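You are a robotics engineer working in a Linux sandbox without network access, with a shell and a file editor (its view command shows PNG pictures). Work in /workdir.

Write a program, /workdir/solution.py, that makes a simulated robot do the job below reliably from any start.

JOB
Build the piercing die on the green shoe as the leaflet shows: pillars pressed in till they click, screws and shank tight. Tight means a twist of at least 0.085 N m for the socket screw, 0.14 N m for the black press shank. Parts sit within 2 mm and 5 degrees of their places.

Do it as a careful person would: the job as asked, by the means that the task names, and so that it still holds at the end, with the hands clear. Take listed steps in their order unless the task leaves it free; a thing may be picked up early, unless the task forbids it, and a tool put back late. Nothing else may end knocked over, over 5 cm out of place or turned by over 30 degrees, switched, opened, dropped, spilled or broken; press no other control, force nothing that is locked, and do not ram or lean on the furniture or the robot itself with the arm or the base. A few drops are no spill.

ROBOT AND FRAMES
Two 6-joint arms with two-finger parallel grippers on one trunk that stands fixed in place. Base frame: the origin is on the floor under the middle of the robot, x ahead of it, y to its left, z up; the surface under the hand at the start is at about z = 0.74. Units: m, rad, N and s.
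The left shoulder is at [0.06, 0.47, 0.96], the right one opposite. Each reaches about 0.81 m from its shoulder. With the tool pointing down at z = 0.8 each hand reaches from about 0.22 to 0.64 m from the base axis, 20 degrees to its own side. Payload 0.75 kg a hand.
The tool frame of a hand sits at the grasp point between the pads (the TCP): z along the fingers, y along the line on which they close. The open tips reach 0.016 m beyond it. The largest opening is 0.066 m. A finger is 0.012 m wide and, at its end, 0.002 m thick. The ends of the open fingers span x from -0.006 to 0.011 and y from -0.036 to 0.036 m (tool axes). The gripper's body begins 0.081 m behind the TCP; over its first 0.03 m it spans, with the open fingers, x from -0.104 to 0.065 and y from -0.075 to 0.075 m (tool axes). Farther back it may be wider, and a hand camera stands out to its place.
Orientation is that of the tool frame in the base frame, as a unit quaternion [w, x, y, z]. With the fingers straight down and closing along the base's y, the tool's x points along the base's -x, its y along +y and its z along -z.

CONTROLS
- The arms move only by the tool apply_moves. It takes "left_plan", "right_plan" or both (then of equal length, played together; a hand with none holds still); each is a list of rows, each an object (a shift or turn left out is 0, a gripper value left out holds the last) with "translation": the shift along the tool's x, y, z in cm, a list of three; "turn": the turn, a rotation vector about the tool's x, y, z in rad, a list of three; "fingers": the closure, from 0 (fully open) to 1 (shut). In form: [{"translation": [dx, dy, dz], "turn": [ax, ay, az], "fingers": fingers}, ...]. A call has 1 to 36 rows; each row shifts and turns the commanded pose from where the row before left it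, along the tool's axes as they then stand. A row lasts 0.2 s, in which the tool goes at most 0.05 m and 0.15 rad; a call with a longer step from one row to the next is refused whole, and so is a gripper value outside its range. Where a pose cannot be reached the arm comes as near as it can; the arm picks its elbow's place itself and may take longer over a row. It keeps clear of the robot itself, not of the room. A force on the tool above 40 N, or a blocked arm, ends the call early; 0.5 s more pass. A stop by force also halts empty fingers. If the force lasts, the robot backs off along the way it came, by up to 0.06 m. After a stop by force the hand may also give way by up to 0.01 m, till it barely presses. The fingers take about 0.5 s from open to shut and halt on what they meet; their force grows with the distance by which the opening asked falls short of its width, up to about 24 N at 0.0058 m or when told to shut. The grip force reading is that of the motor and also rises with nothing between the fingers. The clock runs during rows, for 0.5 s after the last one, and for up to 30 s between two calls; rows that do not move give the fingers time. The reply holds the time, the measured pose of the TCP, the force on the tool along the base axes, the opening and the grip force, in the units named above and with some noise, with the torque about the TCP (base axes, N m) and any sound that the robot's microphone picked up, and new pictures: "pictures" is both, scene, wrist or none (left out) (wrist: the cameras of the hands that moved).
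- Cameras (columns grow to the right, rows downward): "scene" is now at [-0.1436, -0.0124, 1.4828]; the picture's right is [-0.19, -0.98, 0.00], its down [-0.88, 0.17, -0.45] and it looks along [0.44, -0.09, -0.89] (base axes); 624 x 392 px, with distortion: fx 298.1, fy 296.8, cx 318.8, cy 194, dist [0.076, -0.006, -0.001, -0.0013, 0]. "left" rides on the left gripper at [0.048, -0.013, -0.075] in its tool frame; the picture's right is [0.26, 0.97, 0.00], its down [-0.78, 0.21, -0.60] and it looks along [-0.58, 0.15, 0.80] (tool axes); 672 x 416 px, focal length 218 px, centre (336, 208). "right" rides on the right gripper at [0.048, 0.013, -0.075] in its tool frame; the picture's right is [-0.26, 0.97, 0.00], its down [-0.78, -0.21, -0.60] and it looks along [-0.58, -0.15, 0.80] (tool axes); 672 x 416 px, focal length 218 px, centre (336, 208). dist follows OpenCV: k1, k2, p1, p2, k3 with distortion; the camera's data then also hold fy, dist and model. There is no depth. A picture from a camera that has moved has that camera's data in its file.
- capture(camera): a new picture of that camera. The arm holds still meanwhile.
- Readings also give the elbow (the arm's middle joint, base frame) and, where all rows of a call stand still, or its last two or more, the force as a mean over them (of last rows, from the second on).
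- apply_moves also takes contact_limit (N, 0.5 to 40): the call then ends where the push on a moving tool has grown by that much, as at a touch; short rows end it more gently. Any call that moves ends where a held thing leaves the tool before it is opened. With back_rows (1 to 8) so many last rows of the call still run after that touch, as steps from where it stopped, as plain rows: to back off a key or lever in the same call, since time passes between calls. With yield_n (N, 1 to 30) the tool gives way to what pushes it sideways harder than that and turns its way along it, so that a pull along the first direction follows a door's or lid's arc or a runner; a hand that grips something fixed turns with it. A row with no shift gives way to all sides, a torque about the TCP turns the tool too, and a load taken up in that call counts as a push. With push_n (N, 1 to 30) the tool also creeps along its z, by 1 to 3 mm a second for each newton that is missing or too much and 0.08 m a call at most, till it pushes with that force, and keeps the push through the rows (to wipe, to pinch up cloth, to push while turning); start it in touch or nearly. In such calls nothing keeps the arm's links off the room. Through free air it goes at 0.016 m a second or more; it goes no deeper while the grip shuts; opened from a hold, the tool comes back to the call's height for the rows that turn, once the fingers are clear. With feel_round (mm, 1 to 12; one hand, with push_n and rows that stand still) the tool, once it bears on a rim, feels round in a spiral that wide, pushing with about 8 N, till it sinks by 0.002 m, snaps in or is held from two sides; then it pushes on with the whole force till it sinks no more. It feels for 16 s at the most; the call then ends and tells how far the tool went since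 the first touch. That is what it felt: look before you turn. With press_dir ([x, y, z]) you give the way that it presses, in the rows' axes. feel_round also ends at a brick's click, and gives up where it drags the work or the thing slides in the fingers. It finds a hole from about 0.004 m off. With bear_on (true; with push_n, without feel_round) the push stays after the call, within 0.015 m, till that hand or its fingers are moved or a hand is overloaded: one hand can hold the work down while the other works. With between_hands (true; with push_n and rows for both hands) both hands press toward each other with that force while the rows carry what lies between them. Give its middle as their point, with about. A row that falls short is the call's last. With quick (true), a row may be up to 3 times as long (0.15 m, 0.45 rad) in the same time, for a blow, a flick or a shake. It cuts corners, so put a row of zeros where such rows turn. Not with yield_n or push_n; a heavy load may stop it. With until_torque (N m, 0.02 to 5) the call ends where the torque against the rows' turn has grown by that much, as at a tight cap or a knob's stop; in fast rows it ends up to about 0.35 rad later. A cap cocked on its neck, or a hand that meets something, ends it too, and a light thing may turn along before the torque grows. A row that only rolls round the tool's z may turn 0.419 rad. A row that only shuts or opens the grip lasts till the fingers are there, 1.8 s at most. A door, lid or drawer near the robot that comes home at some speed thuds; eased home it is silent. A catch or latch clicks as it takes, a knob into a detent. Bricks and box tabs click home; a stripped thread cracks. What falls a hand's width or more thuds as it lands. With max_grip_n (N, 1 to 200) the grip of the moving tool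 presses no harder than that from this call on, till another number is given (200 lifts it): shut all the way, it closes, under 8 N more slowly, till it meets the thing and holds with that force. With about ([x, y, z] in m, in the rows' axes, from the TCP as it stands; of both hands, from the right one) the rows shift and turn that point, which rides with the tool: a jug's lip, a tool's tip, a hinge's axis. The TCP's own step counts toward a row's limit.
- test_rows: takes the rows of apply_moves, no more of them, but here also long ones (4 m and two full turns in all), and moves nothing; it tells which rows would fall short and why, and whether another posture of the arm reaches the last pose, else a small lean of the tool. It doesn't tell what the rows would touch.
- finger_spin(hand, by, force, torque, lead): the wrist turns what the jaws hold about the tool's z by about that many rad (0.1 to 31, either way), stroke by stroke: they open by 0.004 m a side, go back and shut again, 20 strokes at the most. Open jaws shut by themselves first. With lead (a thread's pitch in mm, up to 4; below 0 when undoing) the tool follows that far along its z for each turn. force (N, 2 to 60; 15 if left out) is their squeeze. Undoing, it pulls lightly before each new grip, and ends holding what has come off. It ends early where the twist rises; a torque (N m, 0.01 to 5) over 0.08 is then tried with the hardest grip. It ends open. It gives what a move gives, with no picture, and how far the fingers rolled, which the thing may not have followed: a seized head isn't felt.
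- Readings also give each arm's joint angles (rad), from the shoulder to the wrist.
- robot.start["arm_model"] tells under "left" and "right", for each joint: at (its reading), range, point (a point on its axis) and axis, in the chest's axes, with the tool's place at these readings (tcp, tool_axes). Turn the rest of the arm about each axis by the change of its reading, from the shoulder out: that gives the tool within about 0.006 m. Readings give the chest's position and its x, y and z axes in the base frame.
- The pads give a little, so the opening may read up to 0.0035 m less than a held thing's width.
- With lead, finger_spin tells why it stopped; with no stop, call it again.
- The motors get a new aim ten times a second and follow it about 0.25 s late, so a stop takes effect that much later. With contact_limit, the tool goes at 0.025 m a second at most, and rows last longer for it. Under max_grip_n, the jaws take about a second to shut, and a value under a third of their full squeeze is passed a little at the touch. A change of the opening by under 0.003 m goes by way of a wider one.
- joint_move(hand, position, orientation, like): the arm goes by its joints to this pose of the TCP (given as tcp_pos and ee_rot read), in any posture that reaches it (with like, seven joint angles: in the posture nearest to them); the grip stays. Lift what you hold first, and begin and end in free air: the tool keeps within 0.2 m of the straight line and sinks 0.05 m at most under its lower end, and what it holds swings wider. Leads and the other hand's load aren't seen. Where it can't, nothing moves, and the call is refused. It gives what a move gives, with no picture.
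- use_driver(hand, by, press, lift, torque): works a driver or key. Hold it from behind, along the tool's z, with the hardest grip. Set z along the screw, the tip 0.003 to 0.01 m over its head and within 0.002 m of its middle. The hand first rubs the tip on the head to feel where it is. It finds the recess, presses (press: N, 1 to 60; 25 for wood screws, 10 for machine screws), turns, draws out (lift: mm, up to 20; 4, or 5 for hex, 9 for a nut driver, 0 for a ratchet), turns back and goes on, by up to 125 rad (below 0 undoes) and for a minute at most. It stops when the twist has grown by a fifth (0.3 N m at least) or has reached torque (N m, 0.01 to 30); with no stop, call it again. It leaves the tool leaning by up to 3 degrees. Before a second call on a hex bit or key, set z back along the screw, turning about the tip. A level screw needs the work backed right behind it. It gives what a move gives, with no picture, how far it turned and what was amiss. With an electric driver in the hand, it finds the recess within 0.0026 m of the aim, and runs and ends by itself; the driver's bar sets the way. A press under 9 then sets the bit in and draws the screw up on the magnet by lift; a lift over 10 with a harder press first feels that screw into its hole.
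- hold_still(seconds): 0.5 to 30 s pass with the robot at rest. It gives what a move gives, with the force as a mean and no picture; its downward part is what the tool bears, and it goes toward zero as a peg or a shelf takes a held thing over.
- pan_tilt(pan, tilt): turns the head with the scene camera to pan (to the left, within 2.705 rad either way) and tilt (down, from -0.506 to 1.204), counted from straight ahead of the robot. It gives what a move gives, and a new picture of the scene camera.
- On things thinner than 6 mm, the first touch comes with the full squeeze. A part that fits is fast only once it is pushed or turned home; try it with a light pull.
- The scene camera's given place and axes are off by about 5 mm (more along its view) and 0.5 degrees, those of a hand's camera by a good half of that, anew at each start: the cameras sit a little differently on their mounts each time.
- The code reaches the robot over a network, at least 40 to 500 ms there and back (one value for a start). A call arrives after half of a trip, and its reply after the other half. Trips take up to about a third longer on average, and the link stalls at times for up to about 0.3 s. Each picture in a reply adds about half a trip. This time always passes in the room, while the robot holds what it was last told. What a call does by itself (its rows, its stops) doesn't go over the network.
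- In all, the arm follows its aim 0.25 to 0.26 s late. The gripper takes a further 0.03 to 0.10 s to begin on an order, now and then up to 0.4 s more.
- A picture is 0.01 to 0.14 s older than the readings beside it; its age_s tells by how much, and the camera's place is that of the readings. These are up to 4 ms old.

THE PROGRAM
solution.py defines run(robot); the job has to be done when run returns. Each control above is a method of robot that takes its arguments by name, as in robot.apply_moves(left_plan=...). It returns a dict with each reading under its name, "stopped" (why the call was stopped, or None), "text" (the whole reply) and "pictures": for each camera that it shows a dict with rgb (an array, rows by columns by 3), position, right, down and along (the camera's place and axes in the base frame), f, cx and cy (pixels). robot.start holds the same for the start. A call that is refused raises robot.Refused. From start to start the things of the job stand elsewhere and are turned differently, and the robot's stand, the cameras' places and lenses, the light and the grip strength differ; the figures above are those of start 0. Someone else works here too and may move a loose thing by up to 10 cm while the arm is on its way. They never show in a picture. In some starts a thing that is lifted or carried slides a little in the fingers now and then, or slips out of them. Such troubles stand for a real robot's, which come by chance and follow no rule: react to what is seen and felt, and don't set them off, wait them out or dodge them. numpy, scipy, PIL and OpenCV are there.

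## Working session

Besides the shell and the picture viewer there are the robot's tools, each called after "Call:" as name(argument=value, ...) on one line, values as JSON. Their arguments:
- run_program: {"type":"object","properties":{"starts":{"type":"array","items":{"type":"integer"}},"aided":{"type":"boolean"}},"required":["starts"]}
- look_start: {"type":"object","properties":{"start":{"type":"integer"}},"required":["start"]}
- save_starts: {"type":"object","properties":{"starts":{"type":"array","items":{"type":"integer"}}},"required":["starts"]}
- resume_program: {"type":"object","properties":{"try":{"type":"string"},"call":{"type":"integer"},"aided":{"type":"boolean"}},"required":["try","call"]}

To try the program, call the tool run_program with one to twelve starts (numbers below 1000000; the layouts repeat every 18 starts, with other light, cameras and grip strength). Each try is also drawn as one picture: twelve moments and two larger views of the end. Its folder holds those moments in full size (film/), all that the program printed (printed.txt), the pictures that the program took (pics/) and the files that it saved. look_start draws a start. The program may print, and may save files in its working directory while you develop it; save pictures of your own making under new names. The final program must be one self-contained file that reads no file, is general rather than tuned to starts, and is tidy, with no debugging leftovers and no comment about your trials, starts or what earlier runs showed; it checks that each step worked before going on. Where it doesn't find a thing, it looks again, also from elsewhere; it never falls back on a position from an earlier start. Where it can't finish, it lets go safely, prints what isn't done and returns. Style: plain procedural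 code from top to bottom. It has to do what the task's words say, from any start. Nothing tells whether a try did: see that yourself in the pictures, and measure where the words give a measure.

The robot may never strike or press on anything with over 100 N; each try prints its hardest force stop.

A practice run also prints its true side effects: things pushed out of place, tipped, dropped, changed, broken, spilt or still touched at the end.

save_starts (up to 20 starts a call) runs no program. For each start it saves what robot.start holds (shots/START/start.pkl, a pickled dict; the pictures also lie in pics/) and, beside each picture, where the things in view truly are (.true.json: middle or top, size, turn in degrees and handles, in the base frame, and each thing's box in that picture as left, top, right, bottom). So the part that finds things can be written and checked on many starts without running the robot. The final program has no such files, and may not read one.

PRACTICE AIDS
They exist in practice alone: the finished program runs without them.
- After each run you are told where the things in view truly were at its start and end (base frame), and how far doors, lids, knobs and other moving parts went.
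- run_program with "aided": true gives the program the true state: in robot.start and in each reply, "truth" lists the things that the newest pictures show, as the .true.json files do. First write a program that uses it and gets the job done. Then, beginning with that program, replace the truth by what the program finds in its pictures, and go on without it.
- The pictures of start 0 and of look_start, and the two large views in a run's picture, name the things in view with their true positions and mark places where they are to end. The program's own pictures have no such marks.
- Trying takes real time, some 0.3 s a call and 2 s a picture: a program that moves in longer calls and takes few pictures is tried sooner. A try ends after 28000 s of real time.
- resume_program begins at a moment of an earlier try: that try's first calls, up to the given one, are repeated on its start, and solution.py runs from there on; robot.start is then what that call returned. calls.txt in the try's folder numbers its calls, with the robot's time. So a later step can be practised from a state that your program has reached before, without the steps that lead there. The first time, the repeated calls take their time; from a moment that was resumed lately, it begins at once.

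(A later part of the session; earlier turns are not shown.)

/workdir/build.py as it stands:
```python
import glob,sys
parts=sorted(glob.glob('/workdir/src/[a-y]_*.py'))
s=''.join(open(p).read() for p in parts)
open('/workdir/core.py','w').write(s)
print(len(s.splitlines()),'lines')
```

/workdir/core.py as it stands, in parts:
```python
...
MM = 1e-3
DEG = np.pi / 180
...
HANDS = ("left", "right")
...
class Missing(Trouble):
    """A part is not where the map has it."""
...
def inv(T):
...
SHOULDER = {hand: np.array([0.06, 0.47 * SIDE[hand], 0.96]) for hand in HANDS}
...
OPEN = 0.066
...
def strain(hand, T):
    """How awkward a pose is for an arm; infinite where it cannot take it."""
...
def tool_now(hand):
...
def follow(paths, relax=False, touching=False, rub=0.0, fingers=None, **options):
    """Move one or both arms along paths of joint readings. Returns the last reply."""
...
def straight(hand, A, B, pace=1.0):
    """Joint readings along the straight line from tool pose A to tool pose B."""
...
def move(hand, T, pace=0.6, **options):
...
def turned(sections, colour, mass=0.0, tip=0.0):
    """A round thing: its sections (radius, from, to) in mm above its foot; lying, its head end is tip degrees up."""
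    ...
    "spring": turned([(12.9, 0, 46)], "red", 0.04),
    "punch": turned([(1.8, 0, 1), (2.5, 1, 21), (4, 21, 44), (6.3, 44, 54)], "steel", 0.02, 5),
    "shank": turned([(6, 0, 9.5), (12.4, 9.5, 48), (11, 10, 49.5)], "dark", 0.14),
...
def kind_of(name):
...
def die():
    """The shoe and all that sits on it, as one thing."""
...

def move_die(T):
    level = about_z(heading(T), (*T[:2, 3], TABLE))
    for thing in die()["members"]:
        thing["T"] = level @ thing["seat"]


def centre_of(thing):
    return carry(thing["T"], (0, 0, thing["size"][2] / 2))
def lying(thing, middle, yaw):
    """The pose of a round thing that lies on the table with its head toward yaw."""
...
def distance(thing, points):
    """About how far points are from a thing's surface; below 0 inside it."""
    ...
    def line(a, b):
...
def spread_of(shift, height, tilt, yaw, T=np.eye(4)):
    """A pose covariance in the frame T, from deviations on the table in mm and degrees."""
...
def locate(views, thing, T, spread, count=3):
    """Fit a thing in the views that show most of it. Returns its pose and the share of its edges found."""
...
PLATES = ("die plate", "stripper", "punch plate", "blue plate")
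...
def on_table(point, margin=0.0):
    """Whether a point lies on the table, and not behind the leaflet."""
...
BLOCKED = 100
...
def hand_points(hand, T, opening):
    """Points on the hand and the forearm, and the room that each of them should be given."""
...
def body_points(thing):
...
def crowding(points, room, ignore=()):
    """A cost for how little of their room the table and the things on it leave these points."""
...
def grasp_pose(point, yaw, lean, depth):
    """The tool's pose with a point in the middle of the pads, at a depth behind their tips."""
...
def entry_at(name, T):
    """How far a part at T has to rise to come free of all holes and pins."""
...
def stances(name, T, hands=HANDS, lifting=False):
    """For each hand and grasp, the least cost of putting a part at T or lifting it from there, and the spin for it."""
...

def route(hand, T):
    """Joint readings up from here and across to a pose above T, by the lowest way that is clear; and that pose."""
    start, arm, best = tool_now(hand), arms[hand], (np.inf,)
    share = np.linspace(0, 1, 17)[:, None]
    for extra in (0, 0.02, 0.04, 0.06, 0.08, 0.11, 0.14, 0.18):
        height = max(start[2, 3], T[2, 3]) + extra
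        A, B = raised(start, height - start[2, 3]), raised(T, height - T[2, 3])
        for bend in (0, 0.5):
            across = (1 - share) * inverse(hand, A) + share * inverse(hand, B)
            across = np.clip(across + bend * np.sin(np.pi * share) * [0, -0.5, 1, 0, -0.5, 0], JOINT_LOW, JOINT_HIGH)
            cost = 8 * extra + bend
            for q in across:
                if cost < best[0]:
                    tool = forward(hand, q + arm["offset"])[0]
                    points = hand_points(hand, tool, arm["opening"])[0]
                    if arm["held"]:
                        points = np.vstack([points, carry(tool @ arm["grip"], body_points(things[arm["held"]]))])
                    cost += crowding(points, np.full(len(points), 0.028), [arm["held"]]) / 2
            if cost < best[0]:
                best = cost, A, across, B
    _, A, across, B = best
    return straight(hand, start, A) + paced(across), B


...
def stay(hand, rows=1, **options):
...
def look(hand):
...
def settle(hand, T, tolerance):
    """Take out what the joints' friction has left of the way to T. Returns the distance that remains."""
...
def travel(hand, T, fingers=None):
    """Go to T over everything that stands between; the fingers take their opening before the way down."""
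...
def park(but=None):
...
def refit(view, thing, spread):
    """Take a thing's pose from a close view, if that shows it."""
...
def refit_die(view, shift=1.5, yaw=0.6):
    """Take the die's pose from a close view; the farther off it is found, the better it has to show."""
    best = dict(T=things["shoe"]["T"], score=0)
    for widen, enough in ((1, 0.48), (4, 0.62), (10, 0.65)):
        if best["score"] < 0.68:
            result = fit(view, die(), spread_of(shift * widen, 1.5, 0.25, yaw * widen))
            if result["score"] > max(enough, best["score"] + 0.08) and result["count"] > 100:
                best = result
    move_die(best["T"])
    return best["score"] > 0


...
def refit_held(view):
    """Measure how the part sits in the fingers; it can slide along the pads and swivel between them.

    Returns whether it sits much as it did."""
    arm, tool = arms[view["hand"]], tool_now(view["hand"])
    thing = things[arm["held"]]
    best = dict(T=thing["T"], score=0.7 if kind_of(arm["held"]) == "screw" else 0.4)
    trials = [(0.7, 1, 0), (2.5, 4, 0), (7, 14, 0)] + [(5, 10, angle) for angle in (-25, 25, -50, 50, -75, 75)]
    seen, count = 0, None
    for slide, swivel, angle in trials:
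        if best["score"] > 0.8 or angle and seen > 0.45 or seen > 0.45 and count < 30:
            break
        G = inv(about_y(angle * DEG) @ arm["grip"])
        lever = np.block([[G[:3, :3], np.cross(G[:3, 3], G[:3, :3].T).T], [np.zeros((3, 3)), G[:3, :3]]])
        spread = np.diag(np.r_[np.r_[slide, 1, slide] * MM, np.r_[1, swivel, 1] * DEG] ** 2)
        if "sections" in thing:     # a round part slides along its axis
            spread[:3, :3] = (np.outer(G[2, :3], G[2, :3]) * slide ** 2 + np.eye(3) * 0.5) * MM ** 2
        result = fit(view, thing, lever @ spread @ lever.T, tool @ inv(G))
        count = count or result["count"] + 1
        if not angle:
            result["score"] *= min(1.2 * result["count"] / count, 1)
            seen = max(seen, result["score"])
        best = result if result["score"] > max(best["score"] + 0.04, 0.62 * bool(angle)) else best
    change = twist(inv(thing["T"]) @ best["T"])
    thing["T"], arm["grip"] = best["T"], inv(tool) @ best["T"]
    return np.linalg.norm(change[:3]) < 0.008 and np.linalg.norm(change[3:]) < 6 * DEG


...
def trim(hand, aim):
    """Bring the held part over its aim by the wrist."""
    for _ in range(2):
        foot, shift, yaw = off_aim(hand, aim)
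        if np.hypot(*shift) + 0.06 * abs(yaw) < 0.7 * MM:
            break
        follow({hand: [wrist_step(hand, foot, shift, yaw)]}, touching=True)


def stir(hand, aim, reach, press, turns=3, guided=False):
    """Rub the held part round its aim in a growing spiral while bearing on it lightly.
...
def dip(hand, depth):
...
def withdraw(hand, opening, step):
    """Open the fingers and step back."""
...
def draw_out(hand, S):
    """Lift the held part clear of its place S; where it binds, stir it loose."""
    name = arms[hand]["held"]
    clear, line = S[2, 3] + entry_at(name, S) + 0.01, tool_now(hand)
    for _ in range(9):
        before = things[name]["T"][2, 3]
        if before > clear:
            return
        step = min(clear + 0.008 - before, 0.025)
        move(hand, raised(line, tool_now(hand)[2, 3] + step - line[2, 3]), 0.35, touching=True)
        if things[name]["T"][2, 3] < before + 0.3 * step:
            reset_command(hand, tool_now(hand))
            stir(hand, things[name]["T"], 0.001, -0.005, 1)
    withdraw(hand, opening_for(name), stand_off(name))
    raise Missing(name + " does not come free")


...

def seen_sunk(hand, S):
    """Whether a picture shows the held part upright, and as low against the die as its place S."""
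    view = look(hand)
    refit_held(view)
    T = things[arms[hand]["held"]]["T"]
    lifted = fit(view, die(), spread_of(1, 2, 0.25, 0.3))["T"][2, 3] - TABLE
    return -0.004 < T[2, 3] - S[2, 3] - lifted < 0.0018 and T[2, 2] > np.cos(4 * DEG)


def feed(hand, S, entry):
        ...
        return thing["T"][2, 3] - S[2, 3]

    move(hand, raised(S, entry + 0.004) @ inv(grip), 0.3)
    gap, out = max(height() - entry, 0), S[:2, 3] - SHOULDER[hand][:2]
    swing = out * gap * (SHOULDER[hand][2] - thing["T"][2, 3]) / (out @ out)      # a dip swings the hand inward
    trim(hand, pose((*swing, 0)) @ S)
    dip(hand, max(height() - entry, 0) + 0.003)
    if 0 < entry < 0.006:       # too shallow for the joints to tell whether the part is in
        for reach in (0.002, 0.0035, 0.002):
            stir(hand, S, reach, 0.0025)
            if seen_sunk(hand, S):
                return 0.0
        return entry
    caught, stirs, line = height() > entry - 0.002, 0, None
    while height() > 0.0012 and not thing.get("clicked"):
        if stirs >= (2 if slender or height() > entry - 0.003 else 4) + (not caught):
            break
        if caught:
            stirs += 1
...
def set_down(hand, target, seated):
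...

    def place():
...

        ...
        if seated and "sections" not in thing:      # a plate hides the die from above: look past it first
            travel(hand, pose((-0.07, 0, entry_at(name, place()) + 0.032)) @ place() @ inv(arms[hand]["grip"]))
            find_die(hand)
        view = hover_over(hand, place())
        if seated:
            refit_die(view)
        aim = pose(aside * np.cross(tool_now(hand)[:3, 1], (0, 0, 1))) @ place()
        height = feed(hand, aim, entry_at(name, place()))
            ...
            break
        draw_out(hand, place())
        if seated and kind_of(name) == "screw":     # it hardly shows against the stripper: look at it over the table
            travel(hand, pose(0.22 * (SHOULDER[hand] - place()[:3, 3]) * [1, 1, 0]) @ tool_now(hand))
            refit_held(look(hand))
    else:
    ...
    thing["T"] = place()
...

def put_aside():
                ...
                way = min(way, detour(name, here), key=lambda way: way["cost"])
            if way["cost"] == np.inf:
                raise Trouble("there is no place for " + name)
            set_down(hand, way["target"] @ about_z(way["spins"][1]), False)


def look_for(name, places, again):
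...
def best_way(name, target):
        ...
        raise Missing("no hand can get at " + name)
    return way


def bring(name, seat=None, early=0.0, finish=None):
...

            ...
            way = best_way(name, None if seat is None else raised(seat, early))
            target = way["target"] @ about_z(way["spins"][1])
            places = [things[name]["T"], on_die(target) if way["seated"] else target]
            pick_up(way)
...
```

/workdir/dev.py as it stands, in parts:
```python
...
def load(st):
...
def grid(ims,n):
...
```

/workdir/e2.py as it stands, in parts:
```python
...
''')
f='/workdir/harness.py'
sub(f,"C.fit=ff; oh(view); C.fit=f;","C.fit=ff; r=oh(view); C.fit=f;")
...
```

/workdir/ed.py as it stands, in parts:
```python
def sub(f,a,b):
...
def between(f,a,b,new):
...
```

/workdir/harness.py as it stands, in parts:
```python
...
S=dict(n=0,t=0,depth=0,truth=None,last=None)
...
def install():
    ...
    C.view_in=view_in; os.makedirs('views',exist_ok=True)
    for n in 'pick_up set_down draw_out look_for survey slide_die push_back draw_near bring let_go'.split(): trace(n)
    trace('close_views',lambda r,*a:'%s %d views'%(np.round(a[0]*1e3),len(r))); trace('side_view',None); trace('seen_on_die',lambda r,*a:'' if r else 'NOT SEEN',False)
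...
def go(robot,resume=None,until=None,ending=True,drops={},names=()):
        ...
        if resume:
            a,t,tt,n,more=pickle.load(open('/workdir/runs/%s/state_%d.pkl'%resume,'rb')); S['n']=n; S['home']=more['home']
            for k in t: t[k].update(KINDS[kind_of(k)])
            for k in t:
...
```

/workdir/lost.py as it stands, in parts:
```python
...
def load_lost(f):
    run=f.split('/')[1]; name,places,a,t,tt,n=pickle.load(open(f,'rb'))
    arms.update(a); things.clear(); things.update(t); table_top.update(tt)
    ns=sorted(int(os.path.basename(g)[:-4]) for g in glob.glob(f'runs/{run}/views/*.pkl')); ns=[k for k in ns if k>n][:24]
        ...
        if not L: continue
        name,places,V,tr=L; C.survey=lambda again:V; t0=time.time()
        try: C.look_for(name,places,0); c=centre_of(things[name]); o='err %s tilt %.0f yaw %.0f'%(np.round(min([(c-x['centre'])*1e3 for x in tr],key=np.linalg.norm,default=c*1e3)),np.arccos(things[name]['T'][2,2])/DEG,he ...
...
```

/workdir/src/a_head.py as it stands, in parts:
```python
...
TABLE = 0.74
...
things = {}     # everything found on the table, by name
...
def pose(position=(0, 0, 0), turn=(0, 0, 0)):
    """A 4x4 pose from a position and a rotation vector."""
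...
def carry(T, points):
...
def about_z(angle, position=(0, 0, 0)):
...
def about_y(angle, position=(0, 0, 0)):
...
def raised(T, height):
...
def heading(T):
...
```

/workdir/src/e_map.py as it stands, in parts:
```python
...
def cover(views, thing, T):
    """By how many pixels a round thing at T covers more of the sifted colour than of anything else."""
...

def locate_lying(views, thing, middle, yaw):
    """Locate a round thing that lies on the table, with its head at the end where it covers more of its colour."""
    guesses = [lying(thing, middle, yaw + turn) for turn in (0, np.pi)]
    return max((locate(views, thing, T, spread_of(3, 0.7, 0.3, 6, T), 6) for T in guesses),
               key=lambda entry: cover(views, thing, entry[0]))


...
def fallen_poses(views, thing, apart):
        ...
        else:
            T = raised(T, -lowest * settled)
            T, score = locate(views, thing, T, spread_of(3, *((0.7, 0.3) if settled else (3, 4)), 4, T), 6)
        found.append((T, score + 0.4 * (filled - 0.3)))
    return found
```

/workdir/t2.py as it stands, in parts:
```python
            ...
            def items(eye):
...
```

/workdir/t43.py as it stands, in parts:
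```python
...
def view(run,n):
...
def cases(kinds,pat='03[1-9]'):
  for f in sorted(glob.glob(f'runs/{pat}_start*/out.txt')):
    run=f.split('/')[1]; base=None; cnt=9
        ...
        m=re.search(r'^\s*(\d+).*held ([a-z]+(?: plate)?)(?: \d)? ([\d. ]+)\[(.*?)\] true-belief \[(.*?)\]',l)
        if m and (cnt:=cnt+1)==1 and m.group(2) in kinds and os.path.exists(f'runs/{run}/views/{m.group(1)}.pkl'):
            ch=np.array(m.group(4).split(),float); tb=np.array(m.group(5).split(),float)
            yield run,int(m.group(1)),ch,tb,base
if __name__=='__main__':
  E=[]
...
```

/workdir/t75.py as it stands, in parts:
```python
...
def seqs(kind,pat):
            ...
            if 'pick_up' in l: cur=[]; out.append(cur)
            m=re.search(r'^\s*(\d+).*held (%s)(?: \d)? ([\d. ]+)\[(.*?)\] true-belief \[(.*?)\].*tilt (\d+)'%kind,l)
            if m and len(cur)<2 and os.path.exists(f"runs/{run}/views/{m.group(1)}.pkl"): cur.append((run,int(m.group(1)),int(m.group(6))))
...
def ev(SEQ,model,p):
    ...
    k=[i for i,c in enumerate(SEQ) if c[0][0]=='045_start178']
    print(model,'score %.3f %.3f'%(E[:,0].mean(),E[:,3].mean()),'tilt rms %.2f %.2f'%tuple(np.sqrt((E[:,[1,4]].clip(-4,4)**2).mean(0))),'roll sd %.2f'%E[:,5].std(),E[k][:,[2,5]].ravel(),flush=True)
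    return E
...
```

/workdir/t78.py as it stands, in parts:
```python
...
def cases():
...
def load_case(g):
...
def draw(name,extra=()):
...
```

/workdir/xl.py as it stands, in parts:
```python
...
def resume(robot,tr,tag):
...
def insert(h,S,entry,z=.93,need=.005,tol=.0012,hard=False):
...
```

```bash
cd /workdir && python t61.py 045_start171 124 129 left q | cut -c1-170; python t61.py 045_start171 150 166 left q | cut -c1-170; sed -n '1,50p;74,122p;185,200p' src/b_arm.py
```

```text
124 334.5 apply_moves 5 [] tip [362.4   4.3 776.1] z [  0.1  -8.  -99.7] F [ 1.  3. 14.] o55.6 g33 q [1.0, 0.86, 1.13, 0.02, 1.08, -0.59] 
125 336.3 apply_moves 6 [] tip [359.8  10.1 781.7] z [ -1.4  -5.2 -99.9] F [ 10. -14. -22.] o55.6 g33 q [1.0, 0.85, 1.12, 0.01, 1.12, -0.59] 
126 337.1 joint_move 0 [] tip [360.8   9.6 782.5] z [ -0.9  -5.4 -99.9] F [ 6. -9. -7.] o55.6 g33 q [1.0, 0.85, 1.12, 0.01, 1.12, -0.59] 
127 339.3 apply_moves 8 [] tip [363.5   7.1 791.3] z [  0.7  -6.8 -99.8] F [  4.  -8. -12.] o55.6 g33 q [1.0, 0.83, 1.12, 0.0, 1.11, -0.6] 
128 340.5 apply_moves 3 [] tip [362.4   4.4 806.8] z [  0.   -8.1 -99.7] F [  1.  -1. -14.] o55.6 g33 q [1.0, 0.81, 1.11, 0.02, 1.14, -0.6] 
129 343.1 apply_moves 10 [] tip [290.7   3.6 818.5] z [  0.7  -8.8 -99.6] F [ 10. -18. -10.] o55.6 g32 q [1.12, 0.66, 1.35, 0.01, 1.04, -0.46] 
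150 391.5 apply_moves 4 [] tip [376.7   2.2 775.5] z [  1.5  11.  -99.4] F [  8. -12.  14.] o55.6 g34 q [1.02, 1.05, 0.74, -0.11, 1.42, -0.53] 
151 393.3 apply_moves 6 [] tip [372.9   3.8 788.5] z [  0.   12.6 -99.2] F [  8. -13. -18.] o55.6 g33 q [1.03, 1.04, 0.72, -0.1, 1.47, -0.53] 
152 394.4 apply_moves 4 [] tip [372.8   4.3 788.7] z [  0.1  12.9 -99.2] F [-10.  16.  -4.] o55.6 g33 q [1.03, 1.04, 0.72, -0.1, 1.48, -0.53] stopped in row 3 (left hand)
153 395.2 joint_move 0 [] tip [372.7   4.1 789.4] z [ -0.1  12.9 -99.2] F [-8. 12. -8.] o55.6 g33 q [1.03, 1.04, 0.71, -0.1, 1.48, -0.53] 
154 397.1 apply_moves 8 [] tip [374.4   3.4 789.5] z [  0.7  12.5 -99.2] F [-3.  4. -3.] o55.6 g33 q [1.03, 1.04, 0.71, -0.11, 1.47, -0.52] stopped in row 7 (left hand): 
155 398.5 apply_moves 4 [] tip [371.9   8.5 787.1] z [ -1.1  14.  -99. ] F [  1.  -2. -14.] o55.6 g33 q [1.02, 1.04, 0.73, -0.1, 1.48, -0.53] 
156 399.3 joint_move 0 [] tip [372.5   7.9 787.6] z [ -1.   13.8 -99. ] F [ 5. -9. -8.] o55.6 g33 q [1.02, 1.04, 0.72, -0.1, 1.48, -0.53] 
157 400.8 apply_moves 8 [] tip [372.5   8.7 786.5] z [ -0.7  14.1 -99. ] F [-3.  5. -3.] o55.6 g33 q [1.02, 1.04, 0.73, -0.1, 1.48, -0.54] stopped in row 5 (left hand): t
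158 402.2 apply_moves 4 [] tip [376.8   4.  793. ] z [  0.8  12.4 -99.2] F [ -0.   1. -12.] o55.6 g33 q [1.02, 1.04, 0.7, -0.11, 1.48, -0.53] 
159 403.6 apply_moves 4 [] tip [375.2   6.3 789.1] z [  0.3  13.  -99.1] F [ 11. -17. -13.] o55.6 g33 q [1.02, 1.04, 0.72, -0.11, 1.48, -0.53] 
160 404.4 joint_move 0 [] tip [375.    5.9 788.5] z [  0.5  12.9 -99.2] F [ 3. -5. -8.] o55.6 g33 q [1.02, 1.04, 0.72, -0.11, 1.47, -0.53] 
161 407.3 apply_moves 8 [] tip [375.6   4.6 788.7] z [  0.7  12.5 -99.2] F [-5.  6. -3.] o55.6 g33 q [1.02, 1.04, 0.72, -0.11, 1.47, -0.54] stopped in row 8 (left hand): 
162 408.7 apply_moves 4 [] tip [371.8   9.4 781.2] z [ -0.8  13.8 -99. ] F [  6. -10. -18.] o55.6 g33 q [1.02, 1.04, 0.75, -0.1, 1.46, -0.53] 
163 409.6 joint_move 0 [] tip [371.6   8.8 781.3] z [ -0.9  13.6 -99.1] F [-7. 11. -9.] o55.6 g33 q [1.02, 1.04, 0.75, -0.1, 1.46, -0.53] 
164 410.8 apply_moves 8 [] tip [370.4  11.1 778.7] z [ -1.1  14.5 -98.9] F [-4.  7. -2.] o55.6 g33 q [1.02, 1.04, 0.76, -0.1, 1.46, -0.53] stopped in row 3 (left hand): t
165 412.3 apply_moves 5 [] tip [375.4   6.5 789.5] z [  0.5  13.1 -99.1] F [  1.  -2. -14.] o55.6 g33 q [1.02, 1.04, 0.72, -0.11, 1.47, -0.53] 
166 413.9 apply_moves 4 [] tip [374.2   6.1 790.4] z [ -0.   13.  -99.2] F [  8. -12. -13.] o55.6 g33 q [1.02, 1.04, 0.72, -0.1, 1.48, -0.53] 
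# ---------------------------------------------------------------- the arms

SHOULDER = {hand: np.array([0.06, 0.47 * SIDE[hand], 0.96]) for hand in HANDS}
UPPER_ARM = np.array([0.05955, 0, 0.3])
FOREARM, HAND_LENGTH = 0.3, 0.1997
REACH = 0.589
JOINT_LOW = np.array([-2.9, -1.7, 0.1, -2.2, 0.18, -2.99])
JOINT_HIGH = np.array([2.9, 1.215, 3.0, 2.2, 2.1, 2.99])
PACE = np.array([0.075, 0.05, 0.06, 0.13, 0.13, 0.14])
OPEN = 0.066
EASY_LIFT = 11.0    # the moment that a shoulder raises with ease, in N m; it stalls at some 11.6


def forward(hand, q):
    """The tool's pose at joint angles q, and its Jacobian."""
    s = -SIDE[hand]
    base = about_z(s * q[0], SHOULDER[hand])
    upper = base @ about_y(q[1])
    fore = upper @ about_y(q[2], UPPER_ARM)
    roll = fore @ about_z(s * q[3], (0, 0, FOREARM))
    bend = roll @ about_y(q[4])
    tool = bend @ about_z(s * q[5], (0, 0, HAND_LENGTH))
    axes = np.array([s * base[:3, 2], upper[:3, 1], fore[:3, 1], s * roll[:3, 2], bend[:3, 1], s * tool[:3, 2]])
    levers = tool[:3, 3] - np.array([link[:3, 3] for link in (base, upper, fore, roll, bend, tool)])
    return tool, np.vstack([np.cross(axes, levers).T, axes.T])


def wrist_of(hand, T):
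    return T[:3, 3] - HAND_LENGTH * T[:3, 2] - SHOULDER[hand]


def bearing(hand, point):
    return np.arctan2(point[1] - SHOULDER[hand][1], point[0] - SHOULDER[hand][0])


def inverse(hand, T):
    """The joint readings at which the tool truly is at T, or as near as the arm reaches."""
    s, wrist = -SIDE[hand], wrist_of(hand, T)
    upper, kink = np.linalg.norm(UPPER_ARM), np.arctan2(UPPER_ARM[0], UPPER_ARM[2])
    far = min(np.linalg.norm(wrist), REACH + 0.004)
    elbow = np.arccos(np.clip((far ** 2 - upper ** 2 - FOREARM ** 2) / (2 * upper * FOREARM), -1, 1))
    swing = np.arctan2(wrist[1], wrist[0])
    lift = (np.arctan2(np.hypot(*wrist[:2]), wrist[2]) - kink
            - np.arctan2(FOREARM * np.sin(elbow), upper + FOREARM * np.cos(elbow)))
    M = (about_z(swing) @ about_y(lift + elbow + kink))[:3, :3].T @ T[:3, :3]
    q = np.array([s * swing, lift, elbow + kink, s * np.arctan2(M[1, 2], M[0, 2]),
                  np.arccos(np.clip(M[2, 2], -1, 1)), s * np.arctan2(M[2, 1], -M[2, 0])])
    return np.clip(q - arms[hand]["offset"], JOINT_LOW - 0.05, JOINT_HIGH + 0.05)


        arms[hand].update(q=q, opening=reply[hand + "_opening"])
        if arms[hand]["held"]:
            things[arms[hand]["held"]]["T"] = tool_now(hand) @ arms[hand]["grip"]


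def moments(hand, q, mass):
    """The moments on the shoulder of the arm's own weight and of a mass in its hand."""
    T = forward(hand, q)[0]
    return (2.3 * np.sin(q[1] + 0.2) + 11.4 * np.hypot(*wrist_of(hand, T)[:2]),
            mass * 9.81 * np.hypot(*(T[:2, 3] - SHOULDER[hand][:2])))


def friction_band(hand, q):
    """Middle and half width of the band by which each joint trails its command."""
    held = arms[hand]["held"]
    weight, load = moments(hand, q, things[held]["mass"] if held else 0.0)
    middle = np.array([0, -3.6 * weight - 5.2 * load, -3.0 - 2.3 * load, 0, -1.0, 0])
    half = np.array([2.8, 9.5 + 1.5 * weight + 2.0 * load, 7.0, 2.8, 3.8, 3.2])
    return middle * 1e-3, half * 1e-3


def rows_between(A, B):
    """The rows for apply_moves that take the commanded pose from A to B."""
    step = twist(inv(A) @ B)
    if abs(step[:5]).max() < 1e-6 and abs(step[5]) < 0.419:
        return [{"turn": [0, 0, float(step[5])]}]
    count = int(max(np.linalg.norm(step[:3]) / 0.048, np.linalg.norm(step[3:]) / 0.145)) + 1
    shifts = [pose(turn=-step[3:] * k / count)[:3, :3] @ step[:3] * 100 / count for k in range(count)]
    return [{"translation": shift.tolist(), "turn": (step[3:] / count).tolist()} for shift in shifts]


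def commands_for(hand, path, relax, rub):
    """Joint commands that lead each joint by its friction band, so that the readings follow the path."""
    arm = arms[hand]
    middle, half = friction_band(hand, arm["q"])
    lead = np.clip((arm["lag"] - middle) / half, -1, 1)
    last, run, commands = arm["q"].copy(), np.zeros(6), []
    for q in path:
        step = np.where(abs(q - last) > 0.0006, q - last, 0)
        run = np.where(step * run < 0, step, run + step)
        lead = np.where(step != 0, np.sign(step), lead)
        last += step
        middle, half = friction_band(hand, q)
        commands.append(q + middle + lead * half + np.sign(step) * rub * np.array([0, 0, 0, 8, 5, 10]) * 1e-3)
    if relax:
        commands += [commands[-1], path[-1] + middle]
    return commands, run, middle + (not relax) * lead * half


    command = forward(hand, q)[0]
    x, y, z, w = Rotation.from_matrix(command[:3, :3]).as_quat()
    try:
        take_readings(link["robot"].joint_move(hand=hand, position=command[:3, 3].tolist(), orientation=[w, x, y, z],
                                               like=np.insert(q, 2, 0).tolist()))
    except link["robot"].Refused:
        return False
    arms[hand]["lag"] = q - arms[hand]["q"]
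    return True
```

```bash
cd /workdir && cat ed.py; grep -n "def tool_pose" -A6 src/a_head.py; grep -n "def on_table" -A6 src/e_map.py; cat > e17.py <<'EOF'
from ed import *
sub(Cc,'turned([(1.8, 0, 1), (2.5, 1, 21), (4, 21, 44), (6.3, 44, 54)]','turned([(2.05, 0, 1), (2.15, 1, 19.8), (3.8, 19.8, 44), (6.3, 44, 53.8)]')
sub(Cc,'''def move_die(T):
    level = about_z(heading(T), (*T[:2, 3], TABLE))
    for thing in die()["members"]:
''','''def move_die(T):
    """Set the die level on the table, with its highest seat where the pose T has it."""
    members = die()["members"]
    top = carry(T, (0, 0, max(thing["seat"][2, 3] for thing in members)))
    level = about_z(heading(T), (*top[:2], TABLE))
    for thing in members:
''')
sub(G,'result["count"] > 100:','result["count"] > 45:')
sub(H,'''            travel(hand, pose((-0.07, 0,''','''            travel(hand, pose((-0.08, 0,''')
sub(H,'''        if seated:
            refit_die(view)
''','''        if seated and "sections" in thing:
            refit_die(view)
''')
sub(H,'''        draw_out(hand, place())
        if seated and kind''','''        draw_out(hand, place())
        slack += 0.0007     # the joints may misjudge a height by a few millimetres
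        if seated and kind''')
sub(H,'''        for reach in (0.002, 0.0035, 0.002):
            stir(hand, S, reach, 0.0025)
''','''        for _ in range(2):
            stir(hand, S, 0.002, 0.0025)
''')
sub(H,'''    clear, line = S[2, 3] + entry_at(name, S) + 0.01, tool_now(hand)
''','''    clear, line, stops = S[2, 3] + entry_at(name, S) + 0.01, tool_now(hand), 0
''')
sub(H,'''        step = min(clear + 0.008 - before, 0.025)
        move(hand, raised(line, tool_now(hand)[2, 3] + step - line[2, 3]), 0.35, touching=True)
''','''        if stops > 1:
            break
        step = min(clear + 0.008 - before, 0.025)
        stops += move(hand, raised(line, tool_now(hand)[2, 3] + step - line[2, 3]), 0.35, touching=True)["cut"]
''')
sub(H,'''            stir(hand, things[name]["T"], 0.001, -0.005, 1)
''','''            stops += stir(hand, things[name]["T"], 0.001, -0.005, 1)["cut"]
''')
sub(E,'''def locate_lying(views, thing, middle, yaw):
    """Locate a round thing that lies on the table, with its head at the end where it covers more of its colour."""
    guesses = [lying(thing, middle, yaw + turn) for turn in (0, np.pi)]
    return max((locate(views, thing, T, spread_of(3, 0.7, 0.3, 6, T), 6) for T in guesses),
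               key=lambda entry: cover(views, thing, entry[0]))
''','''def locate_either(views, thing, guesses, spread):
    """Locate a round thing from guesses with its head at either end; the right one covers more of its colour."""
    return max((locate(views, thing, T, spread_of(*spread, T), 6) for T in guesses),
               key=lambda entry: cover(views, thing, entry[0]))


def locate_lying(views, thing, middle, yaw):
    return locate_either(views, thing, [lying(thing, middle, yaw + turn) for turn in (0, np.pi)], (3, 0.7, 0.3, 6))
''')
sub(E,'''        else:
            T = raised(T, -lowest * settled)
            T, score = locate(views, thing, T, spread_of(3, *((0.7, 0.3) if settled else (3, 4)), 4, T), 6)
''','''        elif round_:
            T, flip = raised(T, -lowest * settled), about_y(np.pi, (0, 0, thing["size"][2]))
            T, score = locate_either(views, thing, [T, T @ flip], (3, 0.7, 0.3, 4) if settled else (3, 3, 4, 4))
        else:
            T, score = locate(views, thing, T, spread_of(3, 3, 4, 4, T), 6)
''')
EOF
python e17.py && python build.py && sed -i 's/    arms.update(a); things.clear(); things.update(t); table_top.update(tt)/&\n    for k in things: things[k].update(KINDS[kind_of(k)])/; s/C.survey=lambda again:V;/C.survey=lambda again:V; C.close_views=lambda p:[];/' lost.py && python lost.py 045_start177/lost_657 045_start173/lost_* 045_start181/lost_* 044_start173/lost_602 043_start15[23]/lost_* | cut -c1-200
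```

```text
def sub(f,a,b):
    s=open(f).read(); assert s.count(a)==1,(f,a,s.count(a)); open(f,'w').write(s.replace(a,b))
def between(f,a,b,new):
    s=open(f).read(); i=s.index(a); j=s.index(b,i) if b else len(s); open(f,'w').write(s[:i]+new+s[j:])
A,B,Cc,D,E,F,G,H,I=['/workdir/src/'+x+'.py' for x in('a_head','b_arm','c_parts','d_see','e_map','f_plan','g_hands','h_carry','i_job')]
83:def tool_pose(position, yaw, lean):
84-    """Fingers down, leaning toward the direction yaw; with a lean above 0 the camera is underneath."""
85-    return about_z(yaw, position) @ about_y(np.pi - lean)
86-
87-
149:def on_table(point, margin=0.0):
150-    """Whether a point lies on the table, and not behind the leaflet."""
151-    along, behind, _ = carry(inv(things["leaflet"]["T"]), (*point[:2], TABLE))
152-    inside = cv2.pointPolygonTest(table_top["rim"], (float(point[0]), float(point[1])), True)
153-    return inside > margin and (behind < -margin or abs(along) > 0.21)
154-
155-
2072 lines
045_start177/lost_657 shank [([344, -60, 855], 90, 173.0)] err [ 3. -2. -0.] tilt 90 yaw 92 [[0.43, 0.38, 0.37, 0.36, 0.34, 0.33], [0.59, 0.43, 0.42, 0.38, 0.37, 0.34], [0.43, 0.4, 0.39, 0.34, 0.32, 0
045_start173/lost_655 shank [([339, -31, 867], 0, 18.0)] err [ 5.  1. -0.] tilt 0 yaw -34 [] 1s
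045_start181/lost_135 stripper [([411, 271, 765], 0, -71.0)] err [-1.  1. -0.] tilt 0 yaw -71 [] 1s
045_start181/lost_721 shank [([563, 82, 753], 90, -135.0)] err [-3.  0. -1.] tilt 90 yaw -45 [[0.92, 0.85, 0.82, 0.81, 0.79, 0.78]] 5s
044_start173/lost_602 shank [([410, 32, 752], 90, 168.0)] err [3. 2. 0.] tilt 90 yaw 79 [[0.79, 0.42, 0.35, 0.32, 0.32, 0.28]] 5s
043_start152/lost_642 shank [([752, 193, 13], 90, -74.0)] not seen: shank [[], [0.38], [], [0.39], [], [0.36]] 19s
043_start152/lost_700 shank [([752, 193, 13], 90, -74.0)] not seen: shank [[], [0.29], [], [0.26], [], [0.24]] 19s
043_start153/lost_105 die plate [([359, 99, 767], 0, -76.0)] err [0. 0. 1.] tilt 1 yaw 104 [[1.05, 1.05, 0.96, 0.61, 0.48, 0.33]] 5s
043_start153/lost_569 punch plate [([343, -247, 765], 0, -99.0)] err [3. 2. 1.] tilt 1 yaw -98 [[1.01, 0.93, 0.89, 0.86, 0.52, 0.39]] 5s
043_start153/lost_774 shank [([513, -277, 753], 90, 175.0)] err [ 3.  2. -1.] tilt 90 yaw -94 [[0.92, 0.84, 0.79, 0.77, 0.76, 0.47]] 5s
```

```bash
cd /workdir && cat > t80.py <<'EOF'
"""refit_held variants over whole sequences with later tries"""
from t43 import *
from multiprocessing import Pool
import inspect
def seqs(kind,pat):
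    out=[]
    for f in sorted(glob.glob(f'runs/{pat}_start*/out.txt')):
        run=f.split('/')[1]; cur=[]
        for l in open(f):
            if 'pick_up' in l: cur=[]; out.append(cur)
            m=re.search(r'^\s*(\d+).*held (%s)(?: \d)? ([\d. ]+)\[(.*?)\] true-belief \[(.*?)\].*tilt (\d+)'%kind,l)
            if m and os.path.exists(f"runs/{run}/views/{m.group(1)}.pkl"): cur.append((run,int(m.group(1)),int(m.group(6))))
    return [c for c in out if len(c)>2 and c[-1][2]<100]
SRC=inspect.getsource(C.refit_held)
def one(a):
    c,subs=a; grip=None; rows=[]; s=SRC
    for x,y in subs: assert x in s,x; s=s.replace(x,y)
    exec(s,C.__dict__)
    for run,n,tilt in c:
        v=view(run,n); arm=arms[v['hand']]; th=things[arm['held']]; th.update(KINDS[kind_of(arm['held'])])
        if grip is not None: arm['grip']=grip; th['T']=tool_now(v['hand'])@grip
        sc=[]; f=C.fit
        def ff(*a): r=f(*a); sc.append(r['score']); return r
        C.fit=ff; C.refit_held(v); C.fit=f; grip=arm['grip']
        rows.append((run,n,max(sc),tilt-np.arccos(min(1,th['T'][2,2]))/DEG))
    return rows[2:]
PIV=lambda z:[('G = inv(about_y(angle * DEG) @ arm["grip"])',f'G = inv(arm["grip"]) @ about_y(angle * DEG, (0.0015, 0, {z}))'),('tool @ inv(G)',f'tool @ pose((0.0015, 0, {z})) @ inv(G)')]
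V={'now':[],'pivot10':PIV(.010),'pivot13':PIV(.013),'p10 .86':PIV(.01)+[('> 0.8 or','> 0.86 or')],'p10 .86 .02':PIV(.01)+[('> 0.8 or','> 0.86 or'),('+ 0.04','+ 0.02')]}
if __name__=='__main__':
  with Pool(2) as p:
    for kind in sys.argv[1:]:
        SEQ=seqs(kind,'04[0-9]')+seqs(kind,'03[679]')
        for k,subs in V.items():
            R=sum(p.map(one,[(c,subs) for c in SEQ]),[]); e=np.array([abs(r[3]) for r in R])
            print(kind,k,len(R),'score %.3f'%np.mean([r[2] for r in R]),'tilt err',np.percentile(e,[50,80,90]),'>2:',(e>2).sum(),[(r[0][9:],r[1]) for r in R if abs(r[3])>2][:5],flush=True)
EOF
OMP_NUM_THREADS=1 python t80.py punch shank screw
```

```text
punch now 23 score 0.808 tilt err [0.9 1.3 1.6] >2: 1 [('159', 577)]
punch pivot10 23 score 0.810 tilt err [0.6 1.2 1.3] >2: 0 []
punch pivot13 23 score 0.804 tilt err [0.8 1.3 1.8] >2: 2 [('159', 601), ('178', 704)]
punch p10 .86 23 score 0.812 tilt err [0.6 1.4 1.8] >2: 1 [('159', 577)]
punch p10 .86 .02 23 score 0.814 tilt err [0.6 1.2 1.2] >2: 0 []
shank now 37 score 0.859 tilt err [0.5 1.6 2.6] >2: 7 [('157', 807), ('157', 690), ('157', 694), ('174', 659), ('181', 703)]
shank pivot10 37 score 0.874 tilt err [0.5 1.  3.5] >2: 5 [('157', 807), ('177', 640), ('181', 703), ('181', 705), ('181', 709)]
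shank pivot13 37 score 0.875 tilt err [0.5 1.1 3.1] >2: 5 [('157', 807), ('177', 640), ('181', 703), ('181', 705), ('181', 709)]
shank p10 .86 37 score 0.874 tilt err [0.5 1.  3.3] >2: 5 [('157', 807), ('177', 640), ('181', 703), ('181', 705), ('181', 709)]
shank p10 .86 .02 37 score 0.882 tilt err [0.4 1.  2.1] >2: 4 [('157', 807), ('181', 703), ('181', 705), ('181', 709)]
screw now 43 score 0.850 tilt err [1.5 2.6 3.2] >2: 14 [('127', 270), ('127', 294), ('127', 307), ('127', 319), ('127', 333)]
screw pivot10 43 score 0.832 tilt err [1.2 2.4 3.1] >2: 15 [('127', 270), ('127', 283), ('127', 294), ('127', 307), ('127', 319)]
screw pivot13 43 score 0.834 tilt err [1.2 2.4 3.1] >2: 15 [('127', 270), ('127', 294), ('127', 307), ('127', 319), ('127', 333)]
screw p10 .86 43 score 0.837 tilt err [1.8 2.8 3.3] >2: 18 [('127', 270), ('127', 294), ('127', 307), ('127', 319), ('127', 333)]
screw p10 .86 .02 43 score 0.833 tilt err [1.8 2.7 3.1] >2: 18 [('127', 270), ('127', 294), ('127', 307), ('127', 319), ('127', 333)]
```

```bash
cd /workdir && cat > e18.py <<'EOF'
from ed import *
sub(G,'''    seen, count = 0, None
''','''    seen, count, pads = 0, None, pose((0.0015, 0, 0.01))
''')
sub(G,'G = inv(about_y(angle * DEG) @ arm["grip"])','G = inv(arm["grip"]) @ pads @ about_y(angle * DEG)')
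sub(G,'tool @ inv(G))','tool @ pads @ inv(G))')
sub(F,'''def route(hand, T):''','''def way_out(name):
    """The shift along the table that best brings a hemmed-in part into the open and within reach, or None."""
    thing, others = things[name], [other for key, other in things.items() if key != name]
    body = carry(thing["T"], thing["hull"] if "sections" in thing else body_points(thing))

    def gaps(points):
        return np.array([distance(other, points).min() for other in others])

    if body[:, 2].min() > TABLE + 0.006 or gaps(centre_of(thing)).min() < 0:
        return None
    ways, least, shadow = [], np.minimum(gaps(body), 0) - 0.002, body * [1, 1, 0] + [0, 0, TABLE + 0.005]
    for yaw in np.arange(36) * np.pi / 18:
        for length in np.arange(0.01, 0.2, 0.01):
            shift = length * about_z(yaw)[:3, 0]
            end = centre_of(thing) + shift
            if (gaps(body + shift) < least).any():
                break
            if length > 0.025 and on_table(end, 0.05):
                reach = min(np.hypot(*(end - shoulder)[:2]) for shoulder in SHOULDER.values())
                ways.append((0.12 * length + 0.3 * max(reach - 0.52, 0) - min(gaps(shadow + shift).min(), 0.05), shift))
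    return min(ways, key=lambda way: way[0], default=(0, None))[1]


def drag_hold(name, shift):
    """The cost, hand and tool pose on a part for dragging it: a round one by its ends, a plate by bearing on it."""
    thing, point, options = things[name], centre_of(things[name]), [(BLOCKED, None, None)]
    if "sections" in thing:
        yaws = np.arctan2(thing["T"][1, 2], thing["T"][0, 2]) + np.array([-0.5, 0.5]) * np.pi
        opening, depth = OPEN, min(point[2] - TABLE - 0.006, 0.005)
        if thing["size"][2] > OPEN:
            return options[0]
    else:
        yaws, opening, depth = np.arange(16) * np.pi / 8, 0, 0
        point = point + [0, 0, thing["size"][2] / 2 / thing["T"][2, 2]]
    for hand, yaw, lean in itertools.product(HANDS, yaws, range(-40, 51, 10)):
        T = grasp_pose(point + 0.002 * shift / np.linalg.norm(shift), yaw, lean * DEG, depth)
        poses = [T, T @ pose((0, 0, -0.06)), pose(shift / 2) @ T, pose(shift) @ T]
        cost = max(strain(hand, P) for P in poses) + (lean / 25) ** 2
        if cost < 16:
            cost += max(crowding(*hand_points(hand, P, opening), [name]) for P in poses)
            options.append((cost, hand, inv(thing["T"]) @ T))
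    return min(options, key=lambda option: option[0])


def route(hand, T):''')
sub(H,'''def seen_sunk(hand, S):''','''def drag_out(name):
    """Drag a part that no hand can pick up into the open."""
    thing, shift = things[name], way_out(name)
    cost, hand, hold = (BLOCKED, None, None) if shift is None else drag_hold(name, shift)
    if cost >= BLOCKED:
        raise Missing("no hand can get at " + name)
    opening, back = OPEN * ("sections" in thing), pose((0, 0, -0.06))
    park(but=hand)
    travel(hand, thing["T"] @ hold @ back, opening)
    if not refit(look(hand), thing, spread_of(3, 0.7, 0.3, 2, thing["T"])):
        raise Missing(name + " is no longer where it was")
    T = thing["T"] @ hold
    settle(hand, T @ back, 3 * MM)
    move(hand, T, 0.4, relax=True)
    if opening:
        settle(hand, T, 1 * MM)
        stay(hand, fingers=0)
    else:
        dip(hand, 0.008)
    follow({hand: straight(hand, *[raised(P, 0.001 if opening else -0.006) for P in (T, pose(shift) @ T)], 0.25)},
           touching=True)
    withdraw(hand, opening, back)
    thing["T"] = pose(shift) @ thing["T"]


def seen_sunk(hand, S):''')
sub(H,'''    if way["cost"] == np.inf:
        raise Missing("no hand can get at " + name)
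    return way
''','''    return way
''')
sub(H,'''            target = way["target"] @ about_z(way["spins"][1])
            places''','''            if way["cost"] == np.inf:
                drag_out(name)
                raise Missing(name + " had to be dragged into the open")
            target = way["target"] @ about_z(way["spins"][1])
            places''')
EOF
python e18.py && python build.py && cat > t81.py <<'EOF'
from t78 import *
ims=[]
for g in cases():
    name=load_case(g); t0=time.time(); s=way_out(name); ex=[]
    if s is not None:
        c,h,hold=drag_hold(name,s); p=centre_of(things[name]); ex=[[p,p+s]]; o=''
        if h:
            T=things[name]['T']@hold; ex.append([carry(T,(0,0,.016)),carry(T,(0,0,-.08)),carry(T,(0,.07,-.08)),carry(T,(0,-.07,-.08))]); o=T[:3,2]
        T1=pose(s)@things[name]['T']
        if name in PLATES: T1=about_z(heading(T1),(*T1[:2,3],TABLE))
        st=stances(name,T1,lifting=True)
        print(g[5:17],name,s*1e3,round(c,1),h,o,'then',min([v[0] for v in st.values()],default=None),'%.1fs'%(time.time()-t0))
    else: print(g,name,None)
    im=draw(name,ex); cv2.putText(im,g[5:17]+' '+name,(5,15),0,.5,0); ims.append(im)
cv2.imwrite('v/a.png',grid(ims,5))
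EOF
python t81.py
```

```text
2142 lines
034_start55/ punch 2 [-49.24  -8.68   0.  ] 10.7 left [ 0.49  0.11 -0.87] then 1.5958200683994803 0.8s
034_start77/ screw 1 [-60.   0.   0.] 12.9 left [ 0.57  0.3  -0.77] then 5.744839392095546 0.7s
034_start81/ spring 1 [-32.14 -38.3    0.  ] 100 None  then 1.6385267937068377 0.4s
034_start82/ spring 1 [-103.37   37.62    0.  ] 1.2 right [ 0.3   0.16 -0.94] then 1.8458860296656427 0.7s
035_start100 punch plate [-187.11  -32.99    0.  ] 100 None  then None 0.4s
035_start104 blue plate [ 56.38 -20.52   0.  ] 0.3 right [ 0.    0.17 -0.98] then 1.8479200386924532 0.8s
035_start97/ shank [-86.6 -50.    0. ] 2.8 right [ 0.21  0.46 -0.87] then 2.676421917474578 0.7s
runs/037_start116/lost_590.pkl punch 1 None
044_start173 shank [  47.88 -131.56    0.  ] 100 None  then 1.6855308196075158 0.9s
045_start179 stripper [29.54  5.21  0.  ] 0.0 left [ 0. -0. -1.] then None 0.5s
```

```bash
cd /workdir && cat > e19.py <<'EOF'
from ed import *
between(F,'def way_out(name):','def route(hand, T):','''def ways_out(name):
    """Shifts along the table that bring a hemmed-in part into the open and within reach, the best first."""
    thing, others = things[name], [other for key, other in things.items() if key != name]
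    body = carry(thing["T"], thing["hull"] if "sections" in thing else body_points(thing))

    def gaps(points):
        return np.array([distance(other, points).min() for other in others])

    if body[:, 2].min() > TABLE + 0.006 or gaps(centre_of(thing)).min() < 0:
        return []
    ways, least, shadow = {}, np.minimum(gaps(body), 0) - 0.004, body * [1, 1, 0] + [0, 0, TABLE + 0.005]
    for yaw in heading(thing["T"]) + np.arange(24) * np.pi / 12:
        for length in np.arange(0.01, 0.2, 0.01):
            shift = length * about_z(yaw)[:3, 0]
            end, room = centre_of(thing) + shift, gaps(shadow + shift).min()
            if (gaps(body + shift) < least).any():
                break
            if length > 0.025 and room > 0.008 and on_table(end, 0.05):
                reach = min(np.hypot(*(end - shoulder)[:2]) for shoulder in SHOULDER.values())
                cost = 0.15 * length + 0.2 * max(reach - 0.54, 0) - min(room, 0.05)
                ways[yaw] = min(ways.get(yaw, (np.inf,)), (cost, length))
    return [ways[yaw][1] * about_z(yaw)[:3, 0] for yaw in sorted(ways, key=ways.get)]


def drag_plan(name):
    """The shift, hand and tool pose for dragging a part: a round one by its ends, a plate by bearing on it."""
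    thing, point = things[name], centre_of(things[name])
    if "sections" in thing:
        yaws = np.arctan2(thing["T"][1, 2], thing["T"][0, 2]) + np.array([-0.5, 0.5]) * np.pi
        opening, depth = OPEN, min(point[2] - TABLE - 0.004, 0.005)
    else:
        yaws, opening, depth = np.arange(16) * np.pi / 8, 0, 0
        point = point + [0, 0, thing["size"][2] / 2 / thing["T"][2, 2]]
    for shift in ways_out(name) if thing["size"][2] < OPEN else []:
        options = [(BLOCKED, None, None)]
        for hand, yaw, lean in itertools.product(HANDS, yaws, range(-50, 51, 10)):
            T = grasp_pose(point + 0.002 * shift / np.linalg.norm(shift), yaw, lean * DEG, depth)
            poses = [T, T @ pose((0, 0, -0.06)), pose(shift / 2) @ T, pose(shift) @ T]
            cost = max(strain(hand, P) for P in poses) + (lean / 25) ** 2
            if cost < 16:
                options.append((cost + max(crowding(*hand_points(hand, P, opening), [name]) for P in poses), hand, T))
        _, hand, T = min(options, key=lambda option: option[0])
        if hand:
            return shift, hand, inv(thing["T"]) @ T, opening
    raise Missing("no hand can get at " + name)


''')
sub(F,'"""The shift, hand and tool pose for dragging a part: a round one by its ends, a plate by bearing on it."""','"""Shift, hand, tool pose and opening for dragging a part: a round one by its ends, a plate by bearing on it."""')
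sub(H,'''    thing, shift = things[name], way_out(name)
    cost, hand, hold = (BLOCKED, None, None) if shift is None else drag_hold(name, shift)
    if cost >= BLOCKED:
        raise Missing("no hand can get at " + name)
    opening, back = OPEN * ("sections" in thing), pose((0, 0, -0.06))
''','''    thing, back = things[name], pose((0, 0, -0.06))
    shift, hand, hold, opening = drag_plan(name)
''')
EOF
python e19.py && python build.py && cat > t81.py <<'EOF'
from t78 import *
for g in cases():
    name=load_case(g); t0=time.time()
    try: s,h,hold,o=drag_plan(name)
    except Trouble as e: print(g,e,len(ways_out(name))); continue
    T=things[name]['T']@hold; T1=pose(s)@things[name]['T']
    if name in PLATES: T1=about_z(heading(T1),(*T1[:2,3],TABLE))
    st=stances(name,T1,lifting=True)
    print(g[5:17],name,s*1e3,h,T[:3,2],'then',min([v[0] for v in st.values()],default=None),'%.1fs'%(time.time()-t0))
EOF
python t81.py
python - <<'EOF'
from ed import *
f='/workdir/harness.py'
sub(f,'''            a,t,tt,n,more=pickle.load(open('/workdir/runs/%s/state_%d.pkl'%resume,'rb')); S['n']=n; S['home']=more['home']
''','''            if len(resume)==3:
                _,_,a,t,tt,n=pickle.load(open('/workdir/runs/%s/lost_%d.pkl'%resume[:2],'rb')); more=dict(step=resume[2],home=None)
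            else: a,t,tt,n,more=pickle.load(open('/workdir/runs/%s/state_%d.pkl'%resume,'rb'))
            S['n']=n; S['home']=more['home']
''')
sub(f,"bring let_go'","bring let_go drag_out'")
EOF
cat > solution.py <<'EOF'
import sys; sys.path.insert(0,'/workdir')
import harness
def run(robot): harness.go(robot,resume=('045_start179',137,1),until=2)
EOF
```

```text
2142 lines
runs/034_start55/lost_518.pkl no hand can get at punch 2 13
runs/034_start77/lost_393.pkl no hand can get at screw 1 13
runs/034_start81/lost_488.pkl no hand can get at spring 1 9
034_start82/ spring 1 [-50.46  32.46   0.  ] right [ 0.3   0.16 -0.94] then 2.8804388992921597 0.5s
runs/035_start100/lost_754.pkl no hand can get at punch plate 11
035_start104 blue plate [ 57.37 -17.58   0.  ] right [ 0.    0.17 -0.98] then 2.3816907511627434 0.8s
035_start97/ shank [-102.99  -38.65    0.  ] right [ 0.21  0.46 -0.87] then 2.4172117779266453 0.7s
runs/037_start116/lost_590.pkl no hand can get at punch 1 0
runs/044_start173/lost_632.pkl no hand can get at shank 13
runs/045_start179/lost_137.pkl no hand can get at stripper 0
```

Call:
resume_program(try="045_start179", call=137, aided=true)

```text
start 179: the program ran to its end; ended at 436 s after 1 calls; force stops 0; side effects: pd shoe was pushed out of place; picture: runs/046_start179/film.png
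truly, at the start (base frame, m): bright die plate middle [0.28, 0.141, 0.765], turned -68.0 degrees; black stripper plate middle [0.372, 0.179, 0.765], turned -68.0 degrees; red die spring middle [0.233, -0.309, 0.763], turned -171.0 degrees; red die spring middle [0.542, 0.034, 0.763], turned -15.0 degrees; piercing punch middle [0.503, 0.199, 0.777], turned -104.0 degrees; piercing punch middle [0.494, 0.164, 0.777], turned -104.0 degrees; grey punch plate middle [0.322, -0.285, 0.765], turned -93.0 degrees; blue pressure plate middle [0.412, -0.29, 0.765], turned -93.0 degrees; guide pillar middle [0.527, 0.296, 0.819], turned -104.0 degrees; socket screw middle [0.61, -0.087, 0.757], turned 164.0 degrees; guide pillar middle [0.514, 0.243, 0.819], turned -104.0 degrees; socket screw middle [0.252, -0.185, 0.757], turned 62.0 degrees; black press shank middle [0.562, -0.257, 0.765], turned -136.0 degrees; plate rest middle [0.326, 0.16, 0.75], turned -68.0 degrees; drilled block middle [0.503, 0.199, 0.76], turned -104.0 degrees; green die shoe middle [0.449, -0.05, 0.762], turned -90.0 degrees
truly, at the end (base frame, m): bright die plate middle [0.348, -0.042, 0.767], turned 88.0 degrees; black stripper plate middle [0.329, 0.076, 0.76], turned 12.0 degrees; red die spring middle [0.233, -0.309, 0.763], turned -171.0 degrees; red die spring middle [0.542, 0.034, 0.763], turned -15.0 degrees; piercing punch middle [0.503, 0.199, 0.777], turned -104.0 degrees; grey punch plate middle [0.322, -0.285, 0.765], turned -93.0 degrees; blue pressure plate middle [0.412, -0.29, 0.765], turned -93.0 degrees; guide pillar middle [0.527, 0.296, 0.819], turned -104.0 degrees; guide pillar middle [0.514, 0.243, 0.819], turned -104.0 degrees; socket screw middle [0.252, -0.185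, 0.757], turned 62.0 degrees; black press shank middle [0.562, -0.257, 0.765], turned -136.0 degrees; plate rest middle [0.326, 0.161, 0.75], turned -69.0 degrees; orange hex key middle [0.499, -0.384, 0.809], turned -95.0 degrees; drilled block middle [0.503, 0.199, 0.76], turned -104.0 degrees; plate rest middle [0.367, -0.287, 0.75], turned -93.0 degrees; drilled block middle [0.505, -0.306, 0.771], turned -95.0 degrees
```

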